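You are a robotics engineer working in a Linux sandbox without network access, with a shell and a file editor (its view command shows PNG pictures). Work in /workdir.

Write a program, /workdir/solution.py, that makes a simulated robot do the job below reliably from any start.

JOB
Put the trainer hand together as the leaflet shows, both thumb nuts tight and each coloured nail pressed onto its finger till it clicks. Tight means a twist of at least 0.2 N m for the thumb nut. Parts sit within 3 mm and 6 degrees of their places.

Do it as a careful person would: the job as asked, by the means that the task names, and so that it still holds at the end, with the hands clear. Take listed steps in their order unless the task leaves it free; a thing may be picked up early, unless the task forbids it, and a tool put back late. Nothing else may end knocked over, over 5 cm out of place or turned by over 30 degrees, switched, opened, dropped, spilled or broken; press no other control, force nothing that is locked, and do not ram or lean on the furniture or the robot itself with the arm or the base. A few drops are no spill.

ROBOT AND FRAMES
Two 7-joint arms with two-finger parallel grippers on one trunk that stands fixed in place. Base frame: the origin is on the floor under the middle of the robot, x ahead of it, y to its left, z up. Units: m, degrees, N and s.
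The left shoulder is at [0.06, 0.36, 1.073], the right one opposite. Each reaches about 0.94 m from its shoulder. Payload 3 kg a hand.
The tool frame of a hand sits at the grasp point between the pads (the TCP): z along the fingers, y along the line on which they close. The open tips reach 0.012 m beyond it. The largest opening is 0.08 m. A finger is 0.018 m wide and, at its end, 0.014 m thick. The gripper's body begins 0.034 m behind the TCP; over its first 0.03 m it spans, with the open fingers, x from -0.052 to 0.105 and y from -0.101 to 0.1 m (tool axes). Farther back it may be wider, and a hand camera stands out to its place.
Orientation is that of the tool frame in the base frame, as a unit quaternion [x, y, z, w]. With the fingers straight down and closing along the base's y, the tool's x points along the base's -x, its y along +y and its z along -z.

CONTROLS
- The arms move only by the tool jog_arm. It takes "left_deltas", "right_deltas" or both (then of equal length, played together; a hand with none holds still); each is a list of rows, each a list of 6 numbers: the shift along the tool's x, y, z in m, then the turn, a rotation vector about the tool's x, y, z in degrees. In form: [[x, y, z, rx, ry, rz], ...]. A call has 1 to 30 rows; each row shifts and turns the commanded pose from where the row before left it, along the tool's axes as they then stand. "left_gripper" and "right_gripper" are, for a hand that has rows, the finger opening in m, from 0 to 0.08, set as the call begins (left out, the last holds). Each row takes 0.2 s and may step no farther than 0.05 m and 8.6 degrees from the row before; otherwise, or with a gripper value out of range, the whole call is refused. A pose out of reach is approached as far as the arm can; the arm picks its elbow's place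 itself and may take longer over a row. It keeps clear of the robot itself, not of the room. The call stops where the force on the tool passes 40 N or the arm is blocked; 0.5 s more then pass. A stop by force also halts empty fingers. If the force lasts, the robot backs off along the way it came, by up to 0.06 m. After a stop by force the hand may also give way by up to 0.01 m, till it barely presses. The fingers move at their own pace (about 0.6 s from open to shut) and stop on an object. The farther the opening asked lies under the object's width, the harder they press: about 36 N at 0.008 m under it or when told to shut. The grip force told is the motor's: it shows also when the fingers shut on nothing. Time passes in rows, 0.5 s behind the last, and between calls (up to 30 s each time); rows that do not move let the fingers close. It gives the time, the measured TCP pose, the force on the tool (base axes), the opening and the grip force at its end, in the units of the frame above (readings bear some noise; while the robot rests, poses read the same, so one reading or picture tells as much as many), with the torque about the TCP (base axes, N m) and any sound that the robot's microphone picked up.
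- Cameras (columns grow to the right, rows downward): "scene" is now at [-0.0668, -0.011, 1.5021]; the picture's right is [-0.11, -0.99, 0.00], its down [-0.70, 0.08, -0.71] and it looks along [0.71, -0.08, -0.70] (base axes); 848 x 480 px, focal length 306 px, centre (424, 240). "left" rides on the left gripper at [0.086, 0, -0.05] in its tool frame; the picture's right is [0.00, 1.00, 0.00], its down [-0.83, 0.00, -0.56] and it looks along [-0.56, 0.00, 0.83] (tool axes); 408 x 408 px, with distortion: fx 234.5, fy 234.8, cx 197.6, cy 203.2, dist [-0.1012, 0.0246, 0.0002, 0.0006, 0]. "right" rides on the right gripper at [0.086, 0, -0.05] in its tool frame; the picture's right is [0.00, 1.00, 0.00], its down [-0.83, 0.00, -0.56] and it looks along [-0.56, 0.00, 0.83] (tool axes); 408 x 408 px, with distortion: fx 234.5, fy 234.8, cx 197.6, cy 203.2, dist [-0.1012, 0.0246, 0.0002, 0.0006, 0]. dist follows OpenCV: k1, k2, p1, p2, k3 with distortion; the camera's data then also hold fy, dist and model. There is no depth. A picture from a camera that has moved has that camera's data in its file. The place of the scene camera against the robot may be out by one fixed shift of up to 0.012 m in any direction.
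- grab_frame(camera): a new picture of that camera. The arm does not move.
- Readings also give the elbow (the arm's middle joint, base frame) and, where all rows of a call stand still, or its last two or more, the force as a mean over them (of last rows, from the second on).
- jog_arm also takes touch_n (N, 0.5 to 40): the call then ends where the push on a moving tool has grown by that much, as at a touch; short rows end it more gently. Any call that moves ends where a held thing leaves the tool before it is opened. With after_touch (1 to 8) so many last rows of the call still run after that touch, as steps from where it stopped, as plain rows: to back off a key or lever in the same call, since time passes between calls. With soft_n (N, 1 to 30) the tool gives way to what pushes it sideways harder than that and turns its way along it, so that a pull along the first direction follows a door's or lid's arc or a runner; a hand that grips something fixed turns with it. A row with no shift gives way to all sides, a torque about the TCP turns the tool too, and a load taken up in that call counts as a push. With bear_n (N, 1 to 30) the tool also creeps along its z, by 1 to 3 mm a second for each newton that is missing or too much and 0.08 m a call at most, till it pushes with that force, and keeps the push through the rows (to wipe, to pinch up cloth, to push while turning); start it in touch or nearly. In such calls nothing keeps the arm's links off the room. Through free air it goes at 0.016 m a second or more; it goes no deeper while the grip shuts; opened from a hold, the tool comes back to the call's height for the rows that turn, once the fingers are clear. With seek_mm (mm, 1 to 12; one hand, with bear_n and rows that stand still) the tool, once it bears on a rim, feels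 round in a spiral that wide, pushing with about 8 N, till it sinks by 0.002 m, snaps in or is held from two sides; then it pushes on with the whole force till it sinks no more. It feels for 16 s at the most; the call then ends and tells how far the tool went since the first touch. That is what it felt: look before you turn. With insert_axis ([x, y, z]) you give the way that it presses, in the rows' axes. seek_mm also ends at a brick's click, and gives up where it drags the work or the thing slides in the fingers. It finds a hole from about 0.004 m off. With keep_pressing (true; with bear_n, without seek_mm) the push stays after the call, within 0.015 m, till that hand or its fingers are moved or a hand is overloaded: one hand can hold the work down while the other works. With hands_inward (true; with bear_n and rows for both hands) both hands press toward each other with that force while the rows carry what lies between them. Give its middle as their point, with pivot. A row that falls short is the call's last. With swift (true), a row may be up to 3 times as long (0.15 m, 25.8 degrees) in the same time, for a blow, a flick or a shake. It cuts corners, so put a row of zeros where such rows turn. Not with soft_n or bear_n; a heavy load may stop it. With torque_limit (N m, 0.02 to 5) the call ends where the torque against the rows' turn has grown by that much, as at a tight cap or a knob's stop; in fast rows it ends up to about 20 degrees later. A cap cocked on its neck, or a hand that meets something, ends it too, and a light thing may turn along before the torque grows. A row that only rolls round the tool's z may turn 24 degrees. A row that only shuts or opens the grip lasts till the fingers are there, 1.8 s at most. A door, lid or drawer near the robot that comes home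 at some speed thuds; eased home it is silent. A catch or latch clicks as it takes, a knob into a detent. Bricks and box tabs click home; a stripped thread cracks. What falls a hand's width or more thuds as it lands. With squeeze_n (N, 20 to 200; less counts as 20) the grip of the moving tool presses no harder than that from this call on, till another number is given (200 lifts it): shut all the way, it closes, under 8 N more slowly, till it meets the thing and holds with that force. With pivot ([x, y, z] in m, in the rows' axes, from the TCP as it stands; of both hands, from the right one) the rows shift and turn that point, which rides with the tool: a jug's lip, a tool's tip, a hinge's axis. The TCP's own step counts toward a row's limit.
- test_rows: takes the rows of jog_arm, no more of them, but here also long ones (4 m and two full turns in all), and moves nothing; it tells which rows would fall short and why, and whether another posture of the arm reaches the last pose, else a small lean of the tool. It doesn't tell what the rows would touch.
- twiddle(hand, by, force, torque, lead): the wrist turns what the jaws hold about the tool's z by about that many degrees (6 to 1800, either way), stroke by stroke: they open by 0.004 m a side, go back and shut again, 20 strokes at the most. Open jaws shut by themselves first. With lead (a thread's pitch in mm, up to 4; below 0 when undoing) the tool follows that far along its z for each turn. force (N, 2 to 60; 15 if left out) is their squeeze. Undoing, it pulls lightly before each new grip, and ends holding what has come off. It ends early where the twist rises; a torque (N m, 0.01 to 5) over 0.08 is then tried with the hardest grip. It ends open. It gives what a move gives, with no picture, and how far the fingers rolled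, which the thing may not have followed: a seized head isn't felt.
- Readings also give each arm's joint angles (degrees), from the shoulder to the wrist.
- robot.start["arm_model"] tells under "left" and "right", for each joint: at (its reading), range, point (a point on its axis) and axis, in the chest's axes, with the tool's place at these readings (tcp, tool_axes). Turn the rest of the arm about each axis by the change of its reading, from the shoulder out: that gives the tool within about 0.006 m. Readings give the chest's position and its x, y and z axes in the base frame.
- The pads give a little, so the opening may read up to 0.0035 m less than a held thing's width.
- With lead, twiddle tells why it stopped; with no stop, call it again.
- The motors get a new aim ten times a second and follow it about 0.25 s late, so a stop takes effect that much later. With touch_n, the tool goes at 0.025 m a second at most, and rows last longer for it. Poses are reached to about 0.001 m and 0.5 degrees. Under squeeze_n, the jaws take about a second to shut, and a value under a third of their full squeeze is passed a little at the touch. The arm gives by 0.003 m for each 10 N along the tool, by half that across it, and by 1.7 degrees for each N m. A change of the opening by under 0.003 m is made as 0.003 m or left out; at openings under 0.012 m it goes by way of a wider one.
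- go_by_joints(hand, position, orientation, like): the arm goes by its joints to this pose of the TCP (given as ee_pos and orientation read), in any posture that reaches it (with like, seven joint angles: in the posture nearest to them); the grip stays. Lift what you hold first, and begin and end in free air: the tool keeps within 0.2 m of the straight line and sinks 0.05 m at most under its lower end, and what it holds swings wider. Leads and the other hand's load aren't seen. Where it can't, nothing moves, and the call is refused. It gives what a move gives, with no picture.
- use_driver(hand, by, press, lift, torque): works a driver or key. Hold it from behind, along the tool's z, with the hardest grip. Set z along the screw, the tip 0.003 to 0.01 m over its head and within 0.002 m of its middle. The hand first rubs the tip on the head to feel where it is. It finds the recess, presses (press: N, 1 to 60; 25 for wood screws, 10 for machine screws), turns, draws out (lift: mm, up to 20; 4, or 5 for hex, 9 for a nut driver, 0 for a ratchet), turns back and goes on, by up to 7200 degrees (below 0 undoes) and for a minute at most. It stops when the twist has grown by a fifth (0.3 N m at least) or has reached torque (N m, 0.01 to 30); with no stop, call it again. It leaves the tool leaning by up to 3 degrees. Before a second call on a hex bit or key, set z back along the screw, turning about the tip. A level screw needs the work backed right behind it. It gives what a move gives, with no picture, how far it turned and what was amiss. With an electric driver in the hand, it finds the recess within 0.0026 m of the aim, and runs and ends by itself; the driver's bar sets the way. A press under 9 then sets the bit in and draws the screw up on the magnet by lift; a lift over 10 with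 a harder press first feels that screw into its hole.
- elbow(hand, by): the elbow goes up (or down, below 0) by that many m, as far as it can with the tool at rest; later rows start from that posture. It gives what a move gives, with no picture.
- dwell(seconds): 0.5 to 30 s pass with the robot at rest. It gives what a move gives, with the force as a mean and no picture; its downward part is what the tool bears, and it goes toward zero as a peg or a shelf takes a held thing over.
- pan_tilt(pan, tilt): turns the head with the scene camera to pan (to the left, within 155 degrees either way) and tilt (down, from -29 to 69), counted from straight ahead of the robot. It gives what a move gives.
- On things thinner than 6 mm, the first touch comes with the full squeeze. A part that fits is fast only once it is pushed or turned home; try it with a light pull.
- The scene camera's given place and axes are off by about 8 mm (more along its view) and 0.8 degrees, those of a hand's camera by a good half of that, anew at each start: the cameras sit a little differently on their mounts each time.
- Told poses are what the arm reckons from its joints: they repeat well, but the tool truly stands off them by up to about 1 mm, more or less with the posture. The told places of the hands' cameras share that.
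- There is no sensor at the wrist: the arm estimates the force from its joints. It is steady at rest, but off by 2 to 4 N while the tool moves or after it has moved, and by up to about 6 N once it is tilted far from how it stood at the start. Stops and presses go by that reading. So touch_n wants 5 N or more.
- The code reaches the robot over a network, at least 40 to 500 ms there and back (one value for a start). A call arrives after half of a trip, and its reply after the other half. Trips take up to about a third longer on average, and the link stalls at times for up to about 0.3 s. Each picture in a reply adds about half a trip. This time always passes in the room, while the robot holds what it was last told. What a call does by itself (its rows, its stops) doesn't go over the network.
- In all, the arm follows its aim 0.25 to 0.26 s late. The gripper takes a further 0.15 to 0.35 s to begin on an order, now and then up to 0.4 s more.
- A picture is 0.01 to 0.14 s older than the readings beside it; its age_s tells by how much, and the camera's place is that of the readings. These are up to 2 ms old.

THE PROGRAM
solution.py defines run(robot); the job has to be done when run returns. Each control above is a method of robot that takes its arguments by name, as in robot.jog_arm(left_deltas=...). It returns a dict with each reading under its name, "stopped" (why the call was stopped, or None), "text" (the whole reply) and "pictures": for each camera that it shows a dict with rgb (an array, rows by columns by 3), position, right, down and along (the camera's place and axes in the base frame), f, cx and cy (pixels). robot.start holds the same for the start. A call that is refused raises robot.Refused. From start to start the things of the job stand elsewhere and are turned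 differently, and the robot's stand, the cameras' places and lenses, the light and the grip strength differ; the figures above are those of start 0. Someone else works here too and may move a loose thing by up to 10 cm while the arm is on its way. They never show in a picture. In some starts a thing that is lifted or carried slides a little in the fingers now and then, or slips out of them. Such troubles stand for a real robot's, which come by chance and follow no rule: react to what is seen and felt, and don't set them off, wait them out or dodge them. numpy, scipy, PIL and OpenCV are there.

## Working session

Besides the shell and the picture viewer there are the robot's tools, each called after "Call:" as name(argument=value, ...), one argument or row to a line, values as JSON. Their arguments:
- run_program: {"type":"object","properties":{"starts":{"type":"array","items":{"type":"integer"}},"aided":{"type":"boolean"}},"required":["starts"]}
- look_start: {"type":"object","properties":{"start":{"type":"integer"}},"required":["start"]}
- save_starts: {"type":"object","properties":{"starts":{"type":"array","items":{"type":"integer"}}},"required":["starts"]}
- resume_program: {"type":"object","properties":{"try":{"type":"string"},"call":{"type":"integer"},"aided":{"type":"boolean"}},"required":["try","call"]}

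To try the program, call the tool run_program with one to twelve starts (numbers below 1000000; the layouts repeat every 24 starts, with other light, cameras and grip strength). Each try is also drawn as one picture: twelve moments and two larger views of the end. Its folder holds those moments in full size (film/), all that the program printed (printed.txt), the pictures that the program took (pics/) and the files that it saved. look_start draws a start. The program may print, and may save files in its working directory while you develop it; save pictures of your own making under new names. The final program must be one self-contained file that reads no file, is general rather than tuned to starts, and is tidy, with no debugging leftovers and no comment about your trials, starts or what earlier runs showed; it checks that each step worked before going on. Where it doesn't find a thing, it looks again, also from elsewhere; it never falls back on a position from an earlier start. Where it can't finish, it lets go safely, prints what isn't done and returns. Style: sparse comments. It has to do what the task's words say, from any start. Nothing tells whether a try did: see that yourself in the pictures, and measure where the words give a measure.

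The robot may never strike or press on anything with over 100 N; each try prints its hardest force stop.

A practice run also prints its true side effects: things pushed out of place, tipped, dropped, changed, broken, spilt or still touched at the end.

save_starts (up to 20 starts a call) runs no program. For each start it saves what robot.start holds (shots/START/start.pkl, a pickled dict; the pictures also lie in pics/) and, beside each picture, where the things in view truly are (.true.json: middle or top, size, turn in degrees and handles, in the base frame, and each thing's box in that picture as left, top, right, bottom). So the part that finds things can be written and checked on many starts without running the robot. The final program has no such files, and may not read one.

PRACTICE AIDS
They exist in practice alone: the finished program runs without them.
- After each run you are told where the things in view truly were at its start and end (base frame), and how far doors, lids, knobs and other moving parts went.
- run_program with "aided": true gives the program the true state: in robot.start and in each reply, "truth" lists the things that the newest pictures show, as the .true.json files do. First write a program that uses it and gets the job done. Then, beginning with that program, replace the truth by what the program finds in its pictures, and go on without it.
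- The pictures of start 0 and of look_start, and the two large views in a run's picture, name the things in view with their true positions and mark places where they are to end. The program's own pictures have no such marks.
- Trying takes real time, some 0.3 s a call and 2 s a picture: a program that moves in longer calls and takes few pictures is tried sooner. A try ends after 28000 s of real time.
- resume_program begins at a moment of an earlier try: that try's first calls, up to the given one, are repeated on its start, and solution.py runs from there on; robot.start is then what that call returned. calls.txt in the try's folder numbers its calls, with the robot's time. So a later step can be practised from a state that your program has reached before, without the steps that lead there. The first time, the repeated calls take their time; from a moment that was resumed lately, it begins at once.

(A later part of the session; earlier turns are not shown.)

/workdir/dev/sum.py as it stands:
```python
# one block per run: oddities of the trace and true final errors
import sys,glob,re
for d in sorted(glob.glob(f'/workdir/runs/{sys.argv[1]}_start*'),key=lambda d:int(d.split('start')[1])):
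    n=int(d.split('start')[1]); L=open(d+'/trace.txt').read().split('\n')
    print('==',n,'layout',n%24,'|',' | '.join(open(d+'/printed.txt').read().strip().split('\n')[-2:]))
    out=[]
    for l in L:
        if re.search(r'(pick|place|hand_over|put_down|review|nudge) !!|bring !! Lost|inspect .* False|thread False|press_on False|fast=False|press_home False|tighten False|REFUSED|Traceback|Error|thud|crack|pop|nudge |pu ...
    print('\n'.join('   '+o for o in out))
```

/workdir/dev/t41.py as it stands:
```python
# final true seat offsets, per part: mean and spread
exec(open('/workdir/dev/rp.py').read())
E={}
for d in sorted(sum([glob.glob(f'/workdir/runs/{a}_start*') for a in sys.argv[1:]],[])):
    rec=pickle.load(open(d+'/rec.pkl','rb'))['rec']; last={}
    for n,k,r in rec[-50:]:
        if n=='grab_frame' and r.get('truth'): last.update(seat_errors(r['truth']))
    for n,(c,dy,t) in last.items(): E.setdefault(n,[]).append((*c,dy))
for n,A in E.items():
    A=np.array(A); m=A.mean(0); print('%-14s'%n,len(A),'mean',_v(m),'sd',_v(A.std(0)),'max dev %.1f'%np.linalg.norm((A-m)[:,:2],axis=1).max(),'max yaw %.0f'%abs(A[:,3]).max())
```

Call:
run_program(
  starts=[108,109,110,111,112,113,114,115,116,117,118,119],
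  aided=true,
)

```text
start 108: the program ran to its end; ended at 1280 s after 625 calls; force stops 0; side effects: none; picture: runs/051_start108/film.png
truly, at the start (base frame, m): trainer hand base middle [0.747, 0.007, 0.777], turned -92.0 degrees; hand cushion middle [0.824, 0.184, 0.76], turned -90.0 degrees; trainer palm middle [0.822, 0.273, 0.766], turned -90.0 degrees; trainer hand back middle [0.822, 0.374, 0.76], turned -90.0 degrees; wrist cuff middle [0.683, 0.42, 0.755], turned 66.0 degrees; trainer thumb middle [0.661, -0.222, 0.748], turned -178.0 degrees; trainer medium finger middle [0.817, -0.211, 0.763], turned -92.0 degrees; trainer long finger middle [0.861, -0.357, 0.76], turned -92.0 degrees; trainer medium finger middle [0.811, -0.411, 0.763], turned -92.0 degrees; trainer short finger middle [0.809, -0.279, 0.763], turned 130.0 degrees; thumb nut middle [0.679, 0.327, 0.755], turned -91.0 degrees; thumb nut middle [0.671, 0.197, 0.755], turned 108.0 degrees; purple trainer nail middle [0.705, -0.308, 0.763], turned -92.0 degrees; red trainer nail middle [0.702, -0.408, 0.763], turned -92.0 degrees; teal trainer nail middle [0.708, -0.208, 0.763], turned -92.0 degrees; yellow trainer nail middle [0.706, -0.258, 0.763], turned -92.0 degrees
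truly, at the end (base frame, m): trainer hand base middle [0.679, -0.004, 0.777], turned -92.0 degrees; hand cushion middle [0.729, -0.018, 0.759], turned -92.0 degrees; trainer palm middle [0.728, -0.012, 0.775], turned -92.0 degrees; trainer hand back middle [0.727, -0.012, 0.791], turned -92.0 degrees; wrist cuff middle [0.767, -0.018, 0.791], turned 88.0 degrees; trainer thumb middle [0.701, 0.055, 0.781], turned -152.0 degrees; trainer medium finger middle [0.645, 0.031, 0.781], turned -113.0 degrees; trainer long finger middle [0.635, 0.001, 0.781], turned -99.0 degrees; trainer medium finger middle [0.642, -0.03, 0.781], turned -85.0 degrees; trainer short finger middle [0.65, -0.058, 0.781], turned -71.0 degrees; thumb nut middle [0.711, -0.017, 0.803], turned -141.0 degrees; thumb nut middle [0.766, -0.019, 0.808], turned 82.0 degrees; purple trainer nail middle [0.688, 0.081, 0.788], turned -154.0 degrees; red trainer nail middle [0.612, 0.046, 0.788], turned -113.0 degrees; teal trainer nail middle [0.592, 0.009, 0.788], turned -104.0 degrees; yellow trainer nail middle [0.606, -0.034, 0.788], turned -82.0 degrees
The trainer hand is together.
sim 1279 s, cpu 94 s, calls 625

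start 109: the program ran to its end; ended at 1150 s after 643 calls; force stops 0; side effects: none; picture: runs/051_start109/film.png
truly, at the start (base frame, m): trainer hand base middle [0.739, 0.034, 0.777], turned -91.0 degrees; hand cushion middle [0.83, 0.218, 0.76], turned -90.0 degrees; trainer palm middle [0.828, 0.307, 0.766], turned -90.0 degrees; trainer hand back middle [0.828, 0.408, 0.76], turned -90.0 degrees; wrist cuff middle [0.657, 0.308, 0.755], turned 163.0 degrees; trainer thumb middle [0.81, -0.31, 0.762], turned -90.0 degrees; trainer medium finger middle [0.851, -0.126, 0.755], turned 34.0 degrees; trainer long finger middle [0.811, -0.21, 0.763], turned -90.0 degrees; trainer medium finger middle [0.652, -0.315, 0.748], turned 177.0 degrees; trainer short finger middle [0.809, -0.26, 0.762], turned -90.0 degrees; thumb nut middle [0.653, 0.389, 0.747], turned 162.0 degrees; thumb nut middle [0.737, 0.371, 0.755], turned -26.0 degrees; purple trainer nail middle [0.701, -0.26, 0.763], turned -90.0 degrees; red trainer nail middle [0.701, -0.36, 0.763], turned -90.0 degrees; teal trainer nail middle [0.701, -0.16, 0.763], turned -90.0 degrees; yellow trainer nail middle [0.701, -0.21, 0.763], turned -90.0 degrees
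truly, at the end (base frame, m): trainer hand base middle [0.674, 0.029, 0.777], turned -91.0 degrees; hand cushion middle [0.724, 0.015, 0.759], turned -92.0 degrees; trainer palm middle [0.724, 0.021, 0.775], turned -92.0 degrees; trainer hand back middle [0.723, 0.021, 0.791], turned -91.0 degrees; wrist cuff middle [0.761, 0.015, 0.791], turned -91.0 degrees; trainer thumb middle [0.697, 0.089, 0.781], turned -151.0 degrees; trainer medium finger middle [0.637, 0.002, 0.781], turned -84.0 degrees; trainer long finger middle [0.631, 0.034, 0.781], turned -99.0 degrees; trainer medium finger middle [0.641, 0.064, 0.781], turned -113.0 degrees; trainer short finger middle [0.646, -0.026, 0.781], turned -69.0 degrees; thumb nut middle [0.706, 0.016, 0.803], turned 79.0 degrees; thumb nut middle [0.762, 0.014, 0.808], turned -91.0 degrees; purple trainer nail middle [0.682, 0.114, 0.788], turned -150.0 degrees; red trainer nail middle [0.607, 0.078, 0.788], turned -113.0 degrees; teal trainer nail middle [0.588, 0.041, 0.788], turned -98.0 degrees; yellow trainer nail middle [0.6, -0.001, 0.788], turned -87.0 degrees
The trainer hand is together.
sim 1150 s, cpu 117 s, calls 643

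start 110: the program ran to its end; ended at 1360 s after 757 calls; force stops 0; side effects: none; picture: runs/051_start110/film.png
truly, at the start (base frame, m): trainer hand base middle [0.747, -0.119, 0.777], turned -93.0 degrees; hand cushion middle [0.816, 0.077, 0.76], turned -85.0 degrees; trainer palm middle [0.807, 0.165, 0.766], turned -85.0 degrees; trainer hand back middle [0.798, 0.266, 0.76], turned -85.0 degrees; wrist cuff middle [0.661, 0.218, 0.758], turned 108.0 degrees; trainer thumb middle [0.731, -0.463, 0.756], turned 4.0 degrees; trainer medium finger middle [0.759, -0.274, 0.748], turned -75.0 degrees; trainer long finger middle [0.782, -0.371, 0.763], turned -82.0 degrees; trainer medium finger middle [0.803, -0.52, 0.763], turned -82.0 degrees; trainer short finger middle [0.828, -0.417, 0.76], turned 91.0 degrees; thumb nut middle [0.663, 0.309, 0.751], turned -156.0 degrees; thumb nut middle [0.675, 0.106, 0.755], turned -38.0 degrees; purple trainer nail middle [0.681, -0.436, 0.763], turned -82.0 degrees; red trainer nail middle [0.695, -0.535, 0.763], turned -82.0 degrees; teal trainer nail middle [0.667, -0.337, 0.763], turned -82.0 degrees; yellow trainer nail middle [0.674, -0.387, 0.763], turned -82.0 degrees
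truly, at the end (base frame, m): trainer hand base middle [0.675, -0.077, 0.777], turned -91.0 degrees; hand cushion middle [0.726, -0.09, 0.759], turned -92.0 degrees; trainer palm middle [0.724, -0.085, 0.775], turned -93.0 degrees; trainer hand back middle [0.724, -0.085, 0.791], turned -92.0 degrees; wrist cuff middle [0.762, -0.092, 0.791], turned 88.0 degrees; trainer thumb middle [0.698, -0.017, 0.781], turned -152.0 degrees; trainer medium finger middle [0.641, -0.042, 0.781], turned -111.0 degrees; trainer long finger middle [0.632, -0.071, 0.781], turned -98.0 degrees; trainer medium finger middle [0.638, -0.103, 0.781], turned -83.0 degrees; trainer short finger middle [0.646, -0.131, 0.781], turned -68.0 degrees; thumb nut middle [0.707, -0.09, 0.803], turned 164.0 degrees; thumb nut middle [0.763, -0.091, 0.808], turned -45.0 degrees; purple trainer nail middle [0.685, 0.009, 0.788], turned -156.0 degrees; red trainer nail middle [0.608, -0.028, 0.788], turned -113.0 degrees; teal trainer nail middle [0.589, -0.065, 0.788], turned -98.0 degrees; yellow trainer nail middle [0.601, -0.108, 0.788], turned -83.0 degrees
the part slipped out of the grip
Not done: thumb
sim 1360 s, cpu 148 s, calls 757

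start 111: the program ran to its end; ended at 840 s after 450 calls; force stops 0; side effects: none; picture: runs/051_start111/film.png
truly, at the start (base frame, m): trainer hand base middle [0.782, -0.001, 0.777], turned -90.0 degrees; hand cushion middle [0.8, 0.172, 0.76], turned -91.0 degrees; trainer palm middle [0.801, 0.261, 0.766], turned -91.0 degrees; trainer hand back middle [0.803, 0.362, 0.76], turned -91.0 degrees; wrist cuff middle [0.667, 0.413, 0.755], turned -154.0 degrees; trainer thumb middle [0.725, -0.348, 0.762], turned -86.0 degrees; trainer medium finger middle [0.695, -0.181, 0.762], turned 57.0 degrees; trainer long finger middle [0.72, -0.249, 0.763], turned -86.0 degrees; trainer medium finger middle [0.729, -0.398, 0.763], turned -86.0 degrees; trainer short finger middle [0.722, -0.298, 0.762], turned -86.0 degrees; thumb nut middle [0.665, 0.165, 0.755], turned -21.0 degrees; thumb nut middle [0.683, 0.329, 0.755], turned -49.0 degrees; purple trainer nail middle [0.614, -0.306, 0.763], turned -86.0 degrees; red trainer nail middle [0.62, -0.405, 0.763], turned -86.0 degrees; teal trainer nail middle [0.607, -0.206, 0.763], turned -86.0 degrees; yellow trainer nail middle [0.611, -0.256, 0.763], turned -86.0 degrees
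truly, at the end (base frame, m): 
truly, parts that move: pink mailer front wall turns from 90 (shut) to 0 (open) degrees: 0 at the start, 0 to 0 on the way, 0 at the end; pink mailer right front ear turns from 90 (shut) to 0 (open) degrees: -0 at the start, -0 to -0 on the way, -0 at the end; pink mailer left front ear turns from 90 (shut) to 0 (open) degrees: -0 at the start, -0 to -0 on the way, -0 at the end
the part slipped out of the grip
the jaws cannot get at the rear nut
the jaws cannot get at the rear nut
the jaws cannot get at the rear nut
Not done: rear nut, purple nail, blue nail, teal nail, red nail, yellow nail
sim 840 s, cpu 76 s, calls 450

start 112: the program ran to its end; ended at 1461 s after 710 calls; force stops 0; side effects: none; picture: runs/051_start112/film.png
truly, at the start (base frame, m): trainer hand base middle [0.748, -0.017, 0.777], turned -95.0 degrees; hand cushion middle [0.83, 0.161, 0.76], turned -92.0 degrees; trainer palm middle [0.831, 0.25, 0.766], turned -92.0 degrees; trainer hand back middle [0.835, 0.351, 0.76], turned -92.0 degrees; wrist cuff middle [0.659, 0.278, 0.755], turned 7.0 degrees; trainer thumb middle [0.831, -0.347, 0.762], turned -86.0 degrees; trainer medium finger middle [0.728, -0.138, 0.747], turned -94.0 degrees; trainer long finger middle [0.811, -0.26, 0.763], turned -90.0 degrees; trainer medium finger middle [0.81, -0.41, 0.763], turned -90.0 degrees; trainer short finger middle [0.638, -0.259, 0.752], turned 124.0 degrees; thumb nut middle [0.675, 0.227, 0.755], turned 48.0 degrees; thumb nut middle [0.666, 0.398, 0.75], turned 154.0 degrees; purple trainer nail middle [0.701, -0.31, 0.763], turned -90.0 degrees; red trainer nail middle [0.701, -0.41, 0.763], turned -90.0 degrees; teal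 trainer nail middle [0.701, -0.21, 0.763], turned -90.0 degrees; yellow trainer nail middle [0.701, -0.26, 0.763], turned -90.0 degrees
truly, at the end (base frame, m): trainer hand base middle [0.679, -0.007, 0.777], turned -95.0 degrees; hand cushion middle [0.729, -0.023, 0.759], turned -96.0 degrees; trainer palm middle [0.728, -0.018, 0.775], turned -96.0 degrees; trainer hand back middle [0.729, -0.018, 0.791], turned -95.0 degrees; wrist cuff middle [0.766, -0.026, 0.791], turned 85.0 degrees; trainer thumb middle [0.706, 0.052, 0.781], turned -156.0 degrees; trainer medium finger middle [0.64, -0.03, 0.781], turned -88.0 degrees; trainer long finger middle [0.636, 0.002, 0.781], turned -102.0 degrees; trainer medium finger middle [0.648, 0.031, 0.781], turned -117.0 degrees; trainer short finger middle [0.647, -0.06, 0.781], turned -73.0 degrees; thumb nut middle [0.71, -0.022, 0.803], turned 41.0 degrees; thumb nut middle [0.766, -0.027, 0.808], turned -63.0 degrees; purple trainer nail middle [0.694, 0.078, 0.788], turned -156.0 degrees; red trainer nail middle [0.616, 0.047, 0.788], turned -118.0 degrees; teal trainer nail middle [0.594, 0.011, 0.788], turned -104.0 degrees; yellow trainer nail middle [0.603, -0.031, 0.788], turned -89.0 degrees
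the ring finger has moved
The trainer hand is together.
sim 1461 s, cpu 121 s, calls 710

start 113: the program ran to its end; ended at 530 s after 358 calls; force stops 0; side effects: none; picture: runs/051_start113/film.png
truly, at the start (base frame, m): trainer hand base middle [0.758, 0.087, 0.777], turned 91.0 degrees; hand cushion middle [0.834, 0.286, 0.76], turned -82.0 degrees; trainer palm middle [0.82, 0.374, 0.766], turned -82.0 degrees; trainer hand back middle [0.805, 0.474, 0.76], turned -82.0 degrees; wrist cuff middle [0.692, 0.51, 0.755], turned -111.0 degrees; trainer thumb middle [0.782, -0.25, 0.758], turned -178.0 degrees; trainer medium finger middle [0.914, -0.217, 0.753], turned 102.0 degrees; trainer long finger middle [0.77, -0.156, 0.76], turned 134.0 degrees; trainer medium finger middle [0.814, -0.317, 0.763], turned -87.0 degrees; trainer short finger middle [0.652, -0.281, 0.748], turned -161.0 degrees; thumb nut middle [0.668, 0.315, 0.755], turned -43.0 degrees; thumb nut middle [0.665, 0.252, 0.749], turned -175.0 degrees; purple trainer nail middle [0.7, -0.222, 0.763], turned -87.0 degrees; red trainer nail middle [0.705, -0.322, 0.763], turned -87.0 degrees; teal trainer nail middle [0.696, -0.122, 0.763], turned -87.0 degrees; yellow trainer nail middle [0.698, -0.172, 0.763], turned -87.0 degrees
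truly, at the end (base frame, m): trainer hand base middle [0.671, 0.025, 0.777], turned 92.0 degrees; hand cushion middle [0.62, 0.034, 0.759], turned 92.0 degrees; trainer palm middle [0.622, 0.029, 0.775], turned 92.0 degrees; trainer hand back middle [0.805, 0.474, 0.76], turned -82.0 degrees; wrist cuff middle [0.692, 0.51, 0.755], turned -111.0 degrees; trainer thumb middle [0.653, -0.036, 0.781], turned 32.0 degrees; trainer medium finger middle [0.99, -0.219, 0.748], turned 103.0 degrees; trainer long finger middle [0.715, 0.022, 0.781], turned 86.0 degrees; trainer medium finger middle [0.707, -0.008, 0.781], turned 72.0 degrees; trainer short finger middle [0.697, 0.08, 0.781], turned 112.0 degrees; thumb nut middle [0.668, 0.315, 0.755], turned -43.0 degrees; thumb nut middle [0.665, 0.252, 0.749], turned -175.0 degrees; purple trainer nail middle [0.7, -0.222, 0.763], turned -87.0 degrees; red trainer nail middle [0.705, -0.322, 0.763], turned -87.0 degrees; teal trainer nail middle [0.696, -0.122, 0.763], turned -87.0 degrees; yellow trainer nail middle [0.698, -0.172, 0.763], turned -87.0 degrees
the part slipped out of the grip
the jaws cannot get at the ring finger
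the jaws cannot get at the ring finger
the jaws cannot get at the ring finger
Not done: ring finger, back, cuff, front nut, rear nut, purple nail, blue nail, teal nail, red nail, yellow nail
sim 530 s, cpu 74 s, calls 358

start 114: the program ran to its end; ended at 1332 s after 647 calls; force stops 0; side effects: none; picture: runs/051_start114/film.png
truly, at the start (base frame, m): trainer hand base middle [0.763, -0.021, 0.777], turned -88.0 degrees; hand cushion middle [0.838, 0.214, 0.76], turned -87.0 degrees; trainer palm middle [0.831, 0.303, 0.766], turned -87.0 degrees; trainer hand back middle [0.825, 0.404, 0.76], turned -87.0 degrees; wrist cuff middle [0.696, 0.37, 0.758], turned 38.0 degrees; trainer thumb middle [0.81, -0.36, 0.762], turned -90.0 degrees; trainer medium finger middle [0.833, -0.13, 0.748], turned -90.0 degrees; trainer long finger middle [0.811, -0.26, 0.763], turned -90.0 degrees; trainer medium finger middle [0.803, -0.4, 0.763], turned 95.0 degrees; trainer short finger middle [0.647, -0.29, 0.748], turned 170.0 degrees; thumb nut middle [0.664, 0.222, 0.75], turned -8.0 degrees; thumb nut middle [0.68, 0.299, 0.755], turned -87.0 degrees; purple trainer nail middle [0.701, -0.31, 0.763], turned -90.0 degrees; red trainer nail middle [0.701, -0.41, 0.763], turned -90.0 degrees; teal trainer nail middle [0.701, -0.21, 0.763], turned -90.0 degrees; yellow trainer nail middle [0.701, -0.26, 0.763], turned -90.0 degrees
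truly, at the end (base frame, m): trainer hand base middle [0.672, 0.022, 0.777], turned -89.0 degrees; hand cushion middle [0.723, 0.011, 0.759], turned -89.0 degrees; trainer palm middle [0.722, 0.017, 0.775], turned -88.0 degrees; trainer hand back middle [0.722, 0.016, 0.791], turned -88.0 degrees; wrist cuff middle [0.761, 0.012, 0.791], turned 92.0 degrees; trainer thumb middle [0.69, 0.083, 0.781], turned -148.0 degrees; trainer medium finger middle [0.636, -0.007, 0.781], turned -81.0 degrees; trainer long finger middle [0.628, 0.025, 0.781], turned -96.0 degrees; trainer medium finger middle [0.636, 0.055, 0.781], turned -110.0 degrees; trainer short finger middle [0.646, -0.035, 0.781], turned -67.0 degrees; thumb nut middle [0.761, 0.012, 0.808], turned 53.0 degrees; thumb nut middle [0.705, 0.011, 0.803], turned -114.0 degrees; purple trainer nail middle [0.675, 0.108, 0.788], turned -148.0 degrees; red trainer nail middle [0.602, 0.068, 0.788], turned -109.0 degrees; teal trainer nail middle [0.585, 0.029, 0.788], turned -96.0 degrees; yellow trainer nail middle [0.6, -0.013, 0.788], turned -78.0 degrees
truly, parts that move: pink mailer front wall turns from 90 (shut) to 0 (open) degrees: 0 at the start, 0 to 0 on the way, 0 at the end; pink mailer left front ear turns from 90 (shut) to 0 (open) degrees: -0 at the start, -0 to -0 on the way, -0 at the end; pink mailer right front ear turns from 90 (shut) to 0 (open) degrees: -0 at the start, -0 to -0 on the way, -0 at the end
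The trainer hand is together.
sim 1332 s, cpu 96 s, calls 647

start 115: the program ran to its end; ended at 1417 s after 783 calls; force stops 0; side effects: none; picture: runs/051_start115/film.png
truly, at the start (base frame, m): trainer hand base middle [0.778, -0.013, 0.777], turned 6.0 degrees; hand cushion middle [0.83, 0.168, 0.76], turned -90.0 degrees; trainer palm middle [0.828, 0.257, 0.766], turned -90.0 degrees; trainer hand back middle [0.828, 0.358, 0.76], turned -90.0 degrees; wrist cuff middle [0.619, 0.17, 0.75], turned -94.0 degrees; trainer thumb middle [0.805, -0.344, 0.762], turned -87.0 degrees; trainer medium finger middle [0.797, -0.195, 0.763], turned -87.0 degrees; trainer long finger middle [0.626, -0.396, 0.747], turned -1.0 degrees; trainer medium finger middle [0.837, -0.402, 0.761], turned 97.0 degrees; trainer short finger middle [0.848, -0.25, 0.759], turned -58.0 degrees; thumb nut middle [0.687, 0.42, 0.747], turned 122.0 degrees; thumb nut middle [0.729, 0.164, 0.755], turned 75.0 degrees; purple trainer nail middle [0.694, -0.301, 0.763], turned -87.0 degrees; red trainer nail middle [0.7, -0.401, 0.763], turned -87.0 degrees; teal trainer nail middle [0.688, -0.201, 0.763], turned -87.0 degrees; yellow trainer nail middle [0.691, -0.251, 0.763], turned -87.0 degrees
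truly, at the end (base frame, m): trainer hand base middle [0.721, -0.035, 0.777], turned 6.0 degrees; hand cushion middle [0.728, 0.017, 0.759], turned 6.0 degrees; trainer palm middle [0.723, 0.014, 0.775], turned 6.0 degrees; trainer hand back middle [0.723, 0.014, 0.791], turned 6.0 degrees; wrist cuff middle [0.724, 0.054, 0.791], turned 6.0 degrees; trainer thumb middle [0.659, -0.021, 0.781], turned -53.0 degrees; trainer medium finger middle [0.69, -0.073, 0.781], turned -14.0 degrees; trainer long finger middle [0.721, -0.079, 0.781], turned 0.0 degrees; trainer medium finger middle [0.752, -0.069, 0.781], turned 14.0 degrees; trainer short finger middle [0.779, -0.056, 0.781], turned 29.0 degrees; thumb nut middle [0.724, 0.054, 0.808], turned 116.0 degrees; thumb nut middle [0.73, -0.002, 0.803], turned 39.0 degrees; purple trainer nail middle [0.635, -0.039, 0.788], turned -52.0 degrees; red trainer nail middle [0.681, -0.108, 0.788], turned -18.0 degrees; teal trainer nail middle [0.721, -0.122, 0.788], turned -1.0 degrees; yellow trainer nail middle [0.761, -0.104, 0.788], turned 15.0 degrees
truly, parts that move: pink mailer right front ear turns from 90 (shut) to 0 (open) degrees: -0 at the start, -0 to -0 on the way, -0 at the end; pink mailer front wall turns from 90 (shut) to 0 (open) degrees: 0 at the start, 0 to 0 on the way, 0 at the end; pink mailer left front ear turns from 90 (shut) to 0 (open) degrees: -0 at the start, -0 to -0 on the way, -0 at the end
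the part slipped out of the grip
the part slipped out of the grip
the part slipped out of the grip
The trainer hand is together.
sim 1417 s, cpu 109 s, calls 783

start 116: the program ran to its end; ended at 1190 s after 672 calls; force stops 0; side effects: none; picture: runs/051_start116/film.png
truly, at the start (base frame, m): trainer hand base middle [0.769, -0.083, 0.777], turned -78.0 degrees; hand cushion middle [0.821, 0.16, 0.76], turned -87.0 degrees; trainer palm middle [0.814, 0.249, 0.766], turned -87.0 degrees; trainer hand back middle [0.808, 0.35, 0.76], turned -87.0 degrees; wrist cuff middle [0.653, 0.134, 0.755], turned 35.0 degrees; trainer thumb middle [0.857, -0.459, 0.759], turned -77.0 degrees; trainer medium finger middle [0.808, -0.262, 0.763], turned -92.0 degrees; trainer long finger middle [0.807, -0.312, 0.763], turned -92.0 degrees; trainer medium finger middle [0.64, -0.277, 0.748], turned 24.0 degrees; trainer short finger middle [0.804, -0.362, 0.762], turned -92.0 degrees; thumb nut middle [0.652, 0.285, 0.755], turned -42.0 degrees; thumb nut middle [0.724, 0.187, 0.755], turned -108.0 degrees; purple trainer nail middle [0.696, -0.359, 0.763], turned -92.0 degrees; red trainer nail middle [0.693, -0.459, 0.763], turned -92.0 degrees; teal trainer nail middle [0.7, -0.259, 0.763], turned -92.0 degrees; yellow trainer nail middle [0.698, -0.309, 0.763], turned -92.0 degrees
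truly, at the end (base frame, m): trainer hand base middle [0.691, -0.058, 0.777], turned -78.0 degrees; hand cushion middle [0.743, -0.06, 0.759], turned -78.0 degrees; trainer palm middle [0.741, -0.054, 0.775], turned -78.0 degrees; trainer hand back middle [0.741, -0.054, 0.791], turned -78.0 degrees; wrist cuff middle [0.779, -0.051, 0.791], turned -77.0 degrees; trainer thumb middle [0.699, 0.005, 0.781], turned -137.0 degrees; trainer medium finger middle [0.662, -0.093, 0.781], turned -69.0 degrees; trainer long finger middle [0.648, -0.062, 0.781], turned -85.0 degrees; trainer medium finger middle [0.65, -0.031, 0.781], turned -99.0 degrees; trainer short finger middle [0.677, -0.117, 0.781], turned -57.0 degrees; thumb nut middle [0.725, -0.063, 0.803], turned -85.0 degrees; thumb nut middle [0.78, -0.052, 0.808], turned -128.0 degrees; purple trainer nail middle [0.679, 0.027, 0.788], turned -138.0 degrees; red trainer nail middle [0.615, -0.025, 0.788], turned -101.0 degrees; teal trainer nail middle [0.604, -0.066, 0.788], turned -84.0 degrees; yellow trainer nail middle [0.628, -0.106, 0.788], turned -72.0 degrees
truly, parts that move: pink mailer front wall turns from 90 (shut) to 0 (open) degrees: 0 at the start, 0 to 0 on the way, 0 at the end; pink mailer right front ear turns from 90 (shut) to 0 (open) degrees: -0 at the start, -0 to -0 on the way, -0 at the end
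the part slipped out of the grip
The trainer hand is together.
sim 1190 s, cpu 98 s, calls 672

start 117: the program ran to its end; ended at 1368 s after 718 calls; force stops 0; side effects: none; picture: runs/051_start117/film.png
truly, at the start (base frame, m): trainer hand base middle [0.742, 0.026, 0.777], turned -91.0 degrees; hand cushion middle [0.83, 0.218, 0.76], turned -90.0 degrees; trainer palm middle [0.828, 0.307, 0.766], turned -90.0 degrees; trainer hand back middle [0.828, 0.408, 0.76], turned -90.0 degrees; wrist cuff middle [0.727, 0.428, 0.758], turned -17.0 degrees; trainer thumb middle [0.638, -0.286, 0.748], turned -154.0 degrees; trainer medium finger middle [0.71, -0.106, 0.749], turned 176.0 degrees; trainer long finger middle [0.789, -0.229, 0.762], turned 77.0 degrees; trainer medium finger middle [0.8, -0.366, 0.763], turned -94.0 degrees; trainer short finger middle [0.79, -0.296, 0.763], turned 132.0 degrees; thumb nut middle [0.675, 0.291, 0.755], turned 113.0 degrees; thumb nut middle [0.652, 0.401, 0.747], turned 9.0 degrees; purple trainer nail middle [0.698, -0.259, 0.763], turned -94.0 degrees; red trainer nail middle [0.691, -0.359, 0.763], turned -94.0 degrees; teal trainer nail middle [0.704, -0.16, 0.763], turned -94.0 degrees; yellow trainer nail middle [0.701, -0.21, 0.763], turned -94.0 degrees
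truly, at the end (base frame, m): trainer hand base middle [0.673, 0.022, 0.777], turned -91.0 degrees; hand cushion middle [0.724, 0.009, 0.759], turned -91.0 degrees; trainer palm middle [0.723, 0.016, 0.775], turned -91.0 degrees; trainer hand back middle [0.722, 0.015, 0.791], turned -91.0 degrees; wrist cuff middle [0.761, 0.009, 0.791], turned -90.0 degrees; trainer thumb middle [0.696, 0.083, 0.781], turned -151.0 degrees; trainer medium finger middle [0.637, -0.004, 0.781], turned -83.0 degrees; trainer long finger middle [0.631, 0.028, 0.781], turned -98.0 degrees; trainer medium finger middle [0.64, 0.057, 0.781], turned -112.0 degrees; trainer short finger middle [0.646, -0.032, 0.781], turned -69.0 degrees; thumb nut middle [0.705, 0.01, 0.803], turned 68.0 degrees; thumb nut middle [0.761, 0.009, 0.808], turned -80.0 degrees; purple trainer nail middle [0.682, 0.108, 0.788], turned -154.0 degrees; red trainer nail middle [0.606, 0.071, 0.788], turned -110.0 degrees; teal trainer nail middle [0.588, 0.034, 0.788], turned -98.0 degrees; yellow trainer nail middle [0.6, -0.008, 0.788], turned -83.0 degrees
the part slipped out of the grip
The trainer hand is together.
sim 1368 s, cpu 107 s, calls 718

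start 118: the program ran to its end; ended at 1238 s after 683 calls; force stops 1, the hardest at 40 N; side effects: none; picture: runs/051_start118/film.png
truly, at the start (base frame, m): trainer hand base middle [0.774, -0.008, 0.777], turned -101.0 degrees; hand cushion middle [0.831, 0.162, 0.76], turned -90.0 degrees; trainer palm middle [0.829, 0.251, 0.766], turned -90.0 degrees; trainer hand back middle [0.83, 0.352, 0.76], turned -90.0 degrees; wrist cuff middle [0.677, 0.407, 0.755], turned -76.0 degrees; trainer thumb middle [0.64, -0.358, 0.748], turned -11.0 degrees; trainer medium finger middle [0.886, -0.339, 0.755], turned -161.0 degrees; trainer long finger middle [0.736, -0.291, 0.756], turned 176.0 degrees; trainer medium finger middle [0.819, -0.379, 0.763], turned -146.0 degrees; trainer short finger middle [0.806, -0.289, 0.762], turned -139.0 degrees; thumb nut middle [0.741, 0.315, 0.755], turned 145.0 degrees; thumb nut middle [0.693, 0.175, 0.755], turned -63.0 degrees; purple trainer nail middle [0.694, -0.3, 0.763], turned -89.0 degrees; red trainer nail middle [0.695, -0.4, 0.763], turned -89.0 degrees; teal trainer nail middle [0.692, -0.2, 0.763], turned -89.0 degrees; yellow trainer nail middle [0.693, -0.25, 0.763], turned -89.0 degrees
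truly, at the end (base frame, m): trainer hand base middle [0.691, -0.013, 0.777], turned -101.0 degrees; hand cushion middle [0.738, -0.035, 0.759], turned -102.0 degrees; trainer palm middle [0.738, -0.029, 0.775], turned -100.0 degrees; trainer hand back middle [0.739, -0.029, 0.791], turned -100.0 degrees; wrist cuff middle [0.776, -0.041, 0.791], turned -100.0 degrees; trainer thumb middle [0.725, 0.043, 0.782], turned -158.0 degrees; trainer medium finger middle [0.65, -0.034, 0.781], turned -94.0 degrees; trainer long finger middle [0.649, -0.001, 0.781], turned -110.0 degrees; trainer medium finger middle [0.664, 0.026, 0.781], turned -123.0 degrees; trainer short finger middle [0.655, -0.063, 0.781], turned -82.0 degrees; thumb nut middle [0.72, -0.031, 0.803], turned 107.0 degrees; thumb nut middle [0.775, -0.042, 0.808], turned -137.0 degrees; purple trainer nail middle [0.714, 0.07, 0.788], turned -158.0 degrees; red trainer nail middle [0.633, 0.046, 0.788], turned -121.0 degrees; teal trainer nail middle [0.608, 0.014, 0.788], turned -109.0 degrees; yellow trainer nail middle [0.614, -0.031, 0.788], turned -96.0 degrees
truly, parts that move: pink mailer front wall turns from 90 (shut) to 0 (open) degrees: 0 at the start, 0 to 0 on the way, 0 at the end; pink mailer right front ear turns from 90 (shut) to 0 (open) degrees: -0 at the start, -0 to -0 on the way, -0 at the end; pink mailer left front ear turns from 90 (shut) to 0 (open) degrees: -0 at the start, -0 to -0 on the way, -0 at the end
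The trainer hand is together.
sim 1238 s, cpu 105 s, calls 683

start 119: the program ran to its end; ended at 531 s after 351 calls; force stops 0; side effects: none; picture: runs/051_start119/film.png
truly, at the start (base frame, m): trainer hand base middle [0.77, -0.011, 0.777], turned -175.0 degrees; hand cushion middle [0.83, 0.167, 0.76], turned -90.0 degrees; trainer palm middle [0.828, 0.256, 0.766], turned -90.0 degrees; trainer hand back middle [0.829, 0.357, 0.76], turned -90.0 degrees; wrist cuff middle [0.692, 0.322, 0.758], turned -60.0 degrees; trainer thumb middle [0.749, -0.383, 0.762], turned -82.0 degrees; trainer medium finger middle [0.696, -0.163, 0.748], turned -49.0 degrees; trainer long finger middle [0.736, -0.284, 0.763], turned -82.0 degrees; trainer medium finger middle [0.796, -0.414, 0.76], turned -80.0 degrees; trainer short finger middle [0.742, -0.334, 0.762], turned -82.0 degrees; thumb nut middle [0.666, 0.421, 0.747], turned 93.0 degrees; thumb nut middle [0.68, 0.155, 0.755], turned -156.0 degrees; purple trainer nail middle [0.635, -0.348, 0.763], turned -82.0 degrees; red trainer nail middle [0.648, -0.448, 0.763], turned -82.0 degrees; teal trainer nail middle [0.621, -0.249, 0.763], turned -82.0 degrees; yellow trainer nail middle [0.628, -0.299, 0.763], turned -82.0 degrees
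truly, at the end (base frame, m): trainer hand base middle [0.677, 0.0, 0.777], turned -174.0 degrees; hand cushion middle [0.826, 0.197, 0.76], turned -90.0 degrees; trainer palm middle [0.838, 0.27, 0.766], turned -98.0 degrees; trainer hand back middle [0.829, 0.362, 0.76], turned -93.0 degrees; wrist cuff middle [0.692, 0.322, 0.758], turned -60.0 degrees; trainer thumb middle [0.749, -0.383, 0.762], turned -82.0 degrees; trainer medium finger middle [0.696, -0.163, 0.748], turned -49.0 degrees; trainer long finger middle [0.736, -0.284, 0.763], turned -82.0 degrees; trainer medium finger middle [0.796, -0.414, 0.76], turned -80.0 degrees; trainer short finger middle [0.742, -0.334, 0.762], turned -82.0 degrees; thumb nut middle [0.666, 0.421, 0.747], turned 93.0 degrees; thumb nut middle [0.68, 0.155, 0.755], turned -157.0 degrees; purple trainer nail middle [0.635, -0.348, 0.763], turned -82.0 degrees; red trainer nail middle [0.648, -0.448, 0.763], turned -82.0 degrees; teal trainer nail middle [0.621, -0.249, 0.763], turned -82.0 degrees; yellow trainer nail middle [0.628, -0.299, 0.763], turned -82.0 degrees
truly, parts that move: pink mailer front wall turns from 90 (shut) to 0 (open) degrees: 0 at the start, 0 to 0 on the way, 0 at the end
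something is in the way of the jaws at the cushion
something is in the way of the jaws at the cushion
something is in the way of the jaws at the cushion
something is in the way of the jaws at the cushion
something is in the way of the jaws at the cushion
something is in the way of the jaws at the cushion
something is in the way of the jaws at the cushion
something is in the way of the jaws at the cushion
something is in the way of the jaws at the cushion
something is in the way of the jaws at the cushion
something is in the way of the jaws at the cushion
something is in the way of the jaws at the cushion
something is in the way of the jaws at the cushion
something is in the way of the jaws at the cushion
something is in the way of the jaws at the cushion
something is in the way of the jaws at the cushion
something is in the way of the jaws at the cushion
something is in the way of the jaws at the cushion
something is in the way of the jaws at the cushion
something is in the way of the jaws at the cushion
something is in the way of the jaws at the cushion
something is in the way of the jaws at the cushion
something is in the way of the jaws at the cushion
Not done: cushion, palm, thumb, little finger, middle finger, index finger, ring finger, back, cuff, front nut, rear nut, purple nail, blue nail, teal nail, red nail, yellow nail
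sim 531 s, cpu 106 s, calls 351
```

```bash
cd /workdir && python3 dev/sum.py 051 80; python3 dev/t41.py 051 | cut -c1-15,60-; grep -c unwind runs/051*/trace.txt | cut -d: -f2 | tr '\n' ' '
```

```text
== 108 layout 12 | The trainer hand is together. | sim 1279 s, cpu 94 s, calls 625

== 109 layout 13 | The trainer hand is together. | sim 1150 s, cpu 117 s, calls 643
   234 356 put_down at(610,-150,747)
== 110 layout 14 | Not done: thumb | sim 1360 s, cpu 148 s, calls 757
   349 474 place !! Trouble the part slipped out of the grip
   359 485 inspect front nut False score0.00 n220 area-592 true (663,309,751)t46 (6
   363 490 inspect front nut False score0.00 n220 area-596 true (663,309,751)t46 (6
   410 592 hand_over front nut l G(1,5,-1) lean21/146 open12 room0.8 c5.5
   414 603 put_down at(710,75,760)
== 111 layout 15 | Not done: rear nut, purple nail, blue nail, teal nail, red nail, yellow nail | sim 840 s, cpu 76 s, calls 450
   427 814 place !! Trouble the part slipped out of the grip
   437 824 bring !! Lost the jaws cannot get at the rear nut
   442 829 bring !! Lost the jaws cannot get at the rear nut
   447 833 bring !! Lost the jaws cannot get at the rear nut
== 112 layout 16 | The trainer hand is together. | sim 1461 s, cpu 121 s, calls 710
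   235 404 hand_over ring finger l G(60,0,14) lean-1/0 open-18 room0.0 c2.7
   242 440 put_down at(590,-175,747)
   258 465 pick !! Trouble the ring finger has moved
   264 475 inspect ring finger False score0.20 n412 area-985 true (585,-265,748)t0 
   268 482 inspect ring finger False score0.06 n414 area-848 true (585,-265,748)t0 
== 113 layout 17 | Not done: ring finger, back, cuff, front nut, rear nut, purple nail, blue nail, teal nail, red nail, yellow nail | sim 530 s, cpu 74 s, calls 358
   122 227 put_down at(610,-150,747)
   164 280 pick !! Trouble the part slipped out of the grip
   188 314 put_down at(630,175,750)
   195 327 nudge little finger l shift(-0,17,0) lean0 c0.4
   288 455 inspect ring finger False score0.13 n351 area-940 true (990,-219,748)t0 
   292 462 inspect ring finger False score0.00 n387 area-1464 true (990,-219,748)t0
   300 473 bring !! Lost the jaws cannot get at the ring finger
   320 492 bring !! Lost the jaws cannot get at the ring finger
   340 510 bring !! Lost the jaws cannot get at the ring finger
== 114 layout 18 | The trainer hand is together. | sim 1332 s, cpu 96 s, calls 647
   295 482 inspect cuff False score0.00 n394 area-1890 true (752,313,758)t0
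   299 488 inspect cuff False score0.00 n397 area-1904 true (752,313,758)t0
== 115 layout 19 | The trainer hand is together. | sim 1417 s, cpu 109 s, calls 783
   178 292 hand_over middle finger l G(67,0,14) lean-1/0 open-18 room0.0 c2.7
   185 312 put_down at(590,-125,747)
   207 345 place !! Trouble the part slipped out of the grip
   367 557 hand_over !! Trouble the part slipped out of the grip
   390 595 hand_over cuff r G(0,0,24) lean-1/0 open-28 room0.0 c3.7
   396 611 put_down at(630,125,750)
   472 884 place !! Trouble the part slipped out of the grip
   481 894 nudge rear nut l shift(-15,7,0) lean0 c0.2
== 116 layout 20 | The trainer hand is together. | sim 1190 s, cpu 98 s, calls 672
   354 510 place !! Trouble the part slipped out of the grip
== 117 layout 21 | The trainer hand is together. | sim 1368 s, cpu 107 s, calls 718
   233 377 nudge ring finger r shift(-50,3,0) lean0 c0.1
   257 419 put_down at(630,-150,751)
   262 424 nudge ring finger r shift(17,0,-0) lean0 c0.3
   399 629 place !! Trouble the part slipped out of the grip
== 118 layout 22 | The trainer hand is together. | sim 1238 s, cpu 105 s, calls 683
   217 329 nudge ring finger r shift(-25,-0,0) lean24 c5.1
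   459 985 ~ jog_arm {} row 3 (left hand): the force on the tool passed its limit a
== 119 layout 23 | Not done: cushion, palm, thumb, little finger, middle finger, index finger, ring finger, back, cuff, front nut, rear nut, purple nail, blue nail, teal nail, red nail, yellow nail | sim 531 s, cpu 106 s, calls 351
   72 149 pick !! Trouble something is in the way of the jaws at the cushion
   82 160 pick !! Trouble something is in the way of the jaws at the cushion
   92 171 pick !! Trouble something is in the way of the jaws at the cushion
   97 175 nudge cushion l shift(-8,8,0) lean8 c2.2
   110 199 pick !! Trouble something is in the way of the jaws at the cushion
   120 210 pick !! Trouble something is in the way of the jaws at the cushion
   130 220 pick !! Trouble something is in the way of the jaws at the cushion
   135 225 nudge cushion l shift(-8,-8,0) lean8 c1.7
   148 252 pick !! Trouble something is in the way of the jaws at the cushion
   158 263 pick !! Trouble something is in the way of the jaws at the cushion
   168 275 pick !! Trouble something is in the way of the jaws at the cushion
   173 280 nudge cushion l shift(0,12,0) lean8 c1.8
   186 304 pick !! Trouble something is in the way of the jaws at the cushion
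   196 316 pick !! Trouble something is in the way of the jaws at the cushion
   206 327 pick !! Trouble something is in the way of the jaws at the cushion
   211 332 nudge cushion l shift(-0,12,0) lean8 c1.6
   224 358 pick !! Trouble something is in the way of the jaws at the cushion
   234 368 pick !! Trouble something is in the way of the jaws at the cushion
   244 379 pick !! Trouble something is in the way of the jaws at the cushion
   249 383 nudge cushion l shift(-9,8,0) lean8 c1.6
   262 409 pick !! Trouble something is in the way of the jaws at the cushion
   272 420 pick !! Trouble something is in the way of the jaws at the cushion
   282 431 pick !! Trouble something is in the way of the jaws at the cushion
   287 436 nudge cushion l shift(-8,8,0) lean4 c1.5
   300 460 pick !! Trouble something is in the way of the jaws at the cushion
   310 472 pick !! Trouble something is in the way of the jaws at the cushion
   320 482 pick !! Trouble something is in the way of the jaws at the cushion
   325 487 nudge cushion l shift(-9,8,0) lean4 c1.4
   338 512 pick !! Trouble something is in the way of the jaws at the cushion
   348 525 pick !! Trouble something is in the way of the jaws at the cushion
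cushion        0.6) max dev 1.3 max yaw 1
palm           0.8) max dev 1.5 max yaw 2
thumb          ,1.1) max dev 2.1 max yaw 4
little finger  1.2) max dev 1.6 max yaw 2
middle finger  0,0.9) max dev 1.6 max yaw 2
index finger   ,0.8) max dev 1.2 max yaw 1
ring finger    ,0.7) max dev 1.5 max yaw 2
back           .5) max dev 1.3 max yaw 1
cuff           .6) max dev 2.0 max yaw 1
front nut      .0) max dev 0.7 max yaw 0
rear nut       0) max dev 1.2 max yaw 0
purple nail    .4) max dev 2.1 max yaw 4
teal nail      1.7) max dev 1.6 max yaw 5
red nail       1.6) max dev 1.2 max yaw 3
yellow nail    2) max dev 2.0 max yaw 4
blue nail      .0) max dev 0.0 max yaw 1
0 0 1 0 2 1 0 6 2 0 0 0 
```

```bash
cd /workdir; ls; ls src dev; wc -l src/*; ls tries 2>/dev/null | tail -30
```

```text
__pycache__
dev
mk.sh
pics
runs
shots
solution.py
src
start0
tab.py
tmp
dev:
_replay.py
_state.py
c1.py
e1.py
e10.py
e11.py
e2.py
e3.py
e4.py
e5.py
e6.py
e7.py
e8.py
e9.py
fin.py
fingerfit.py
geo.py
handfit.py
hist.py
lib0.py
m1.py
m2.py
m3.py
m4.py
miss.py
mont.py
nailfit.py
nails.py
nc.py
off.py
only.py
poses5.pkl
replay.py
res.py
rp.py
shapes_fit.py
sub.py
sum.py
t1.py
t10.py
t11.py
t12.py
t13.py
t14.py
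t15.py
t16.py
t17.py
t18.py
t19.py
t2.py
t20.py
t21.py
t22.py
t23.py
t24.py
t25.py
t26.py
t26b.py
t27.py
t28.py
t29.py
t3.py
t30.py
t31.py
t32.py
t33.py
t34.py
t35.py
t36.py
t37.py
t38.py
t39.py
t4.py
t40.py
t41.py
t42.py
t43.py
t5.py
t6.py
t7.py
t8.py
t9.py
tl.py
tl2.py
trace.py
v5.pkl
x1.py
x2.py
x3.py
x4.py
x5.py
x5base.py
x6.py
x6base.py
x7.py
x8.py
x9.py
xlib.py

src:
00_head.py
10_shapes.py
12_parts.py
20_vision.py
30_search.py
32_scene.py
40_arm.py
50_plan.py
60_moves.py
70_job.py
   86 src/00_head.py
   70 src/10_shapes.py
  111 src/12_parts.py
  306 src/20_vision.py
  110 src/30_search.py
  142 src/32_scene.py
  152 src/40_arm.py
  418 src/50_plan.py
  245 src/60_moves.py
  430 src/70_job.py
 2070 total
```

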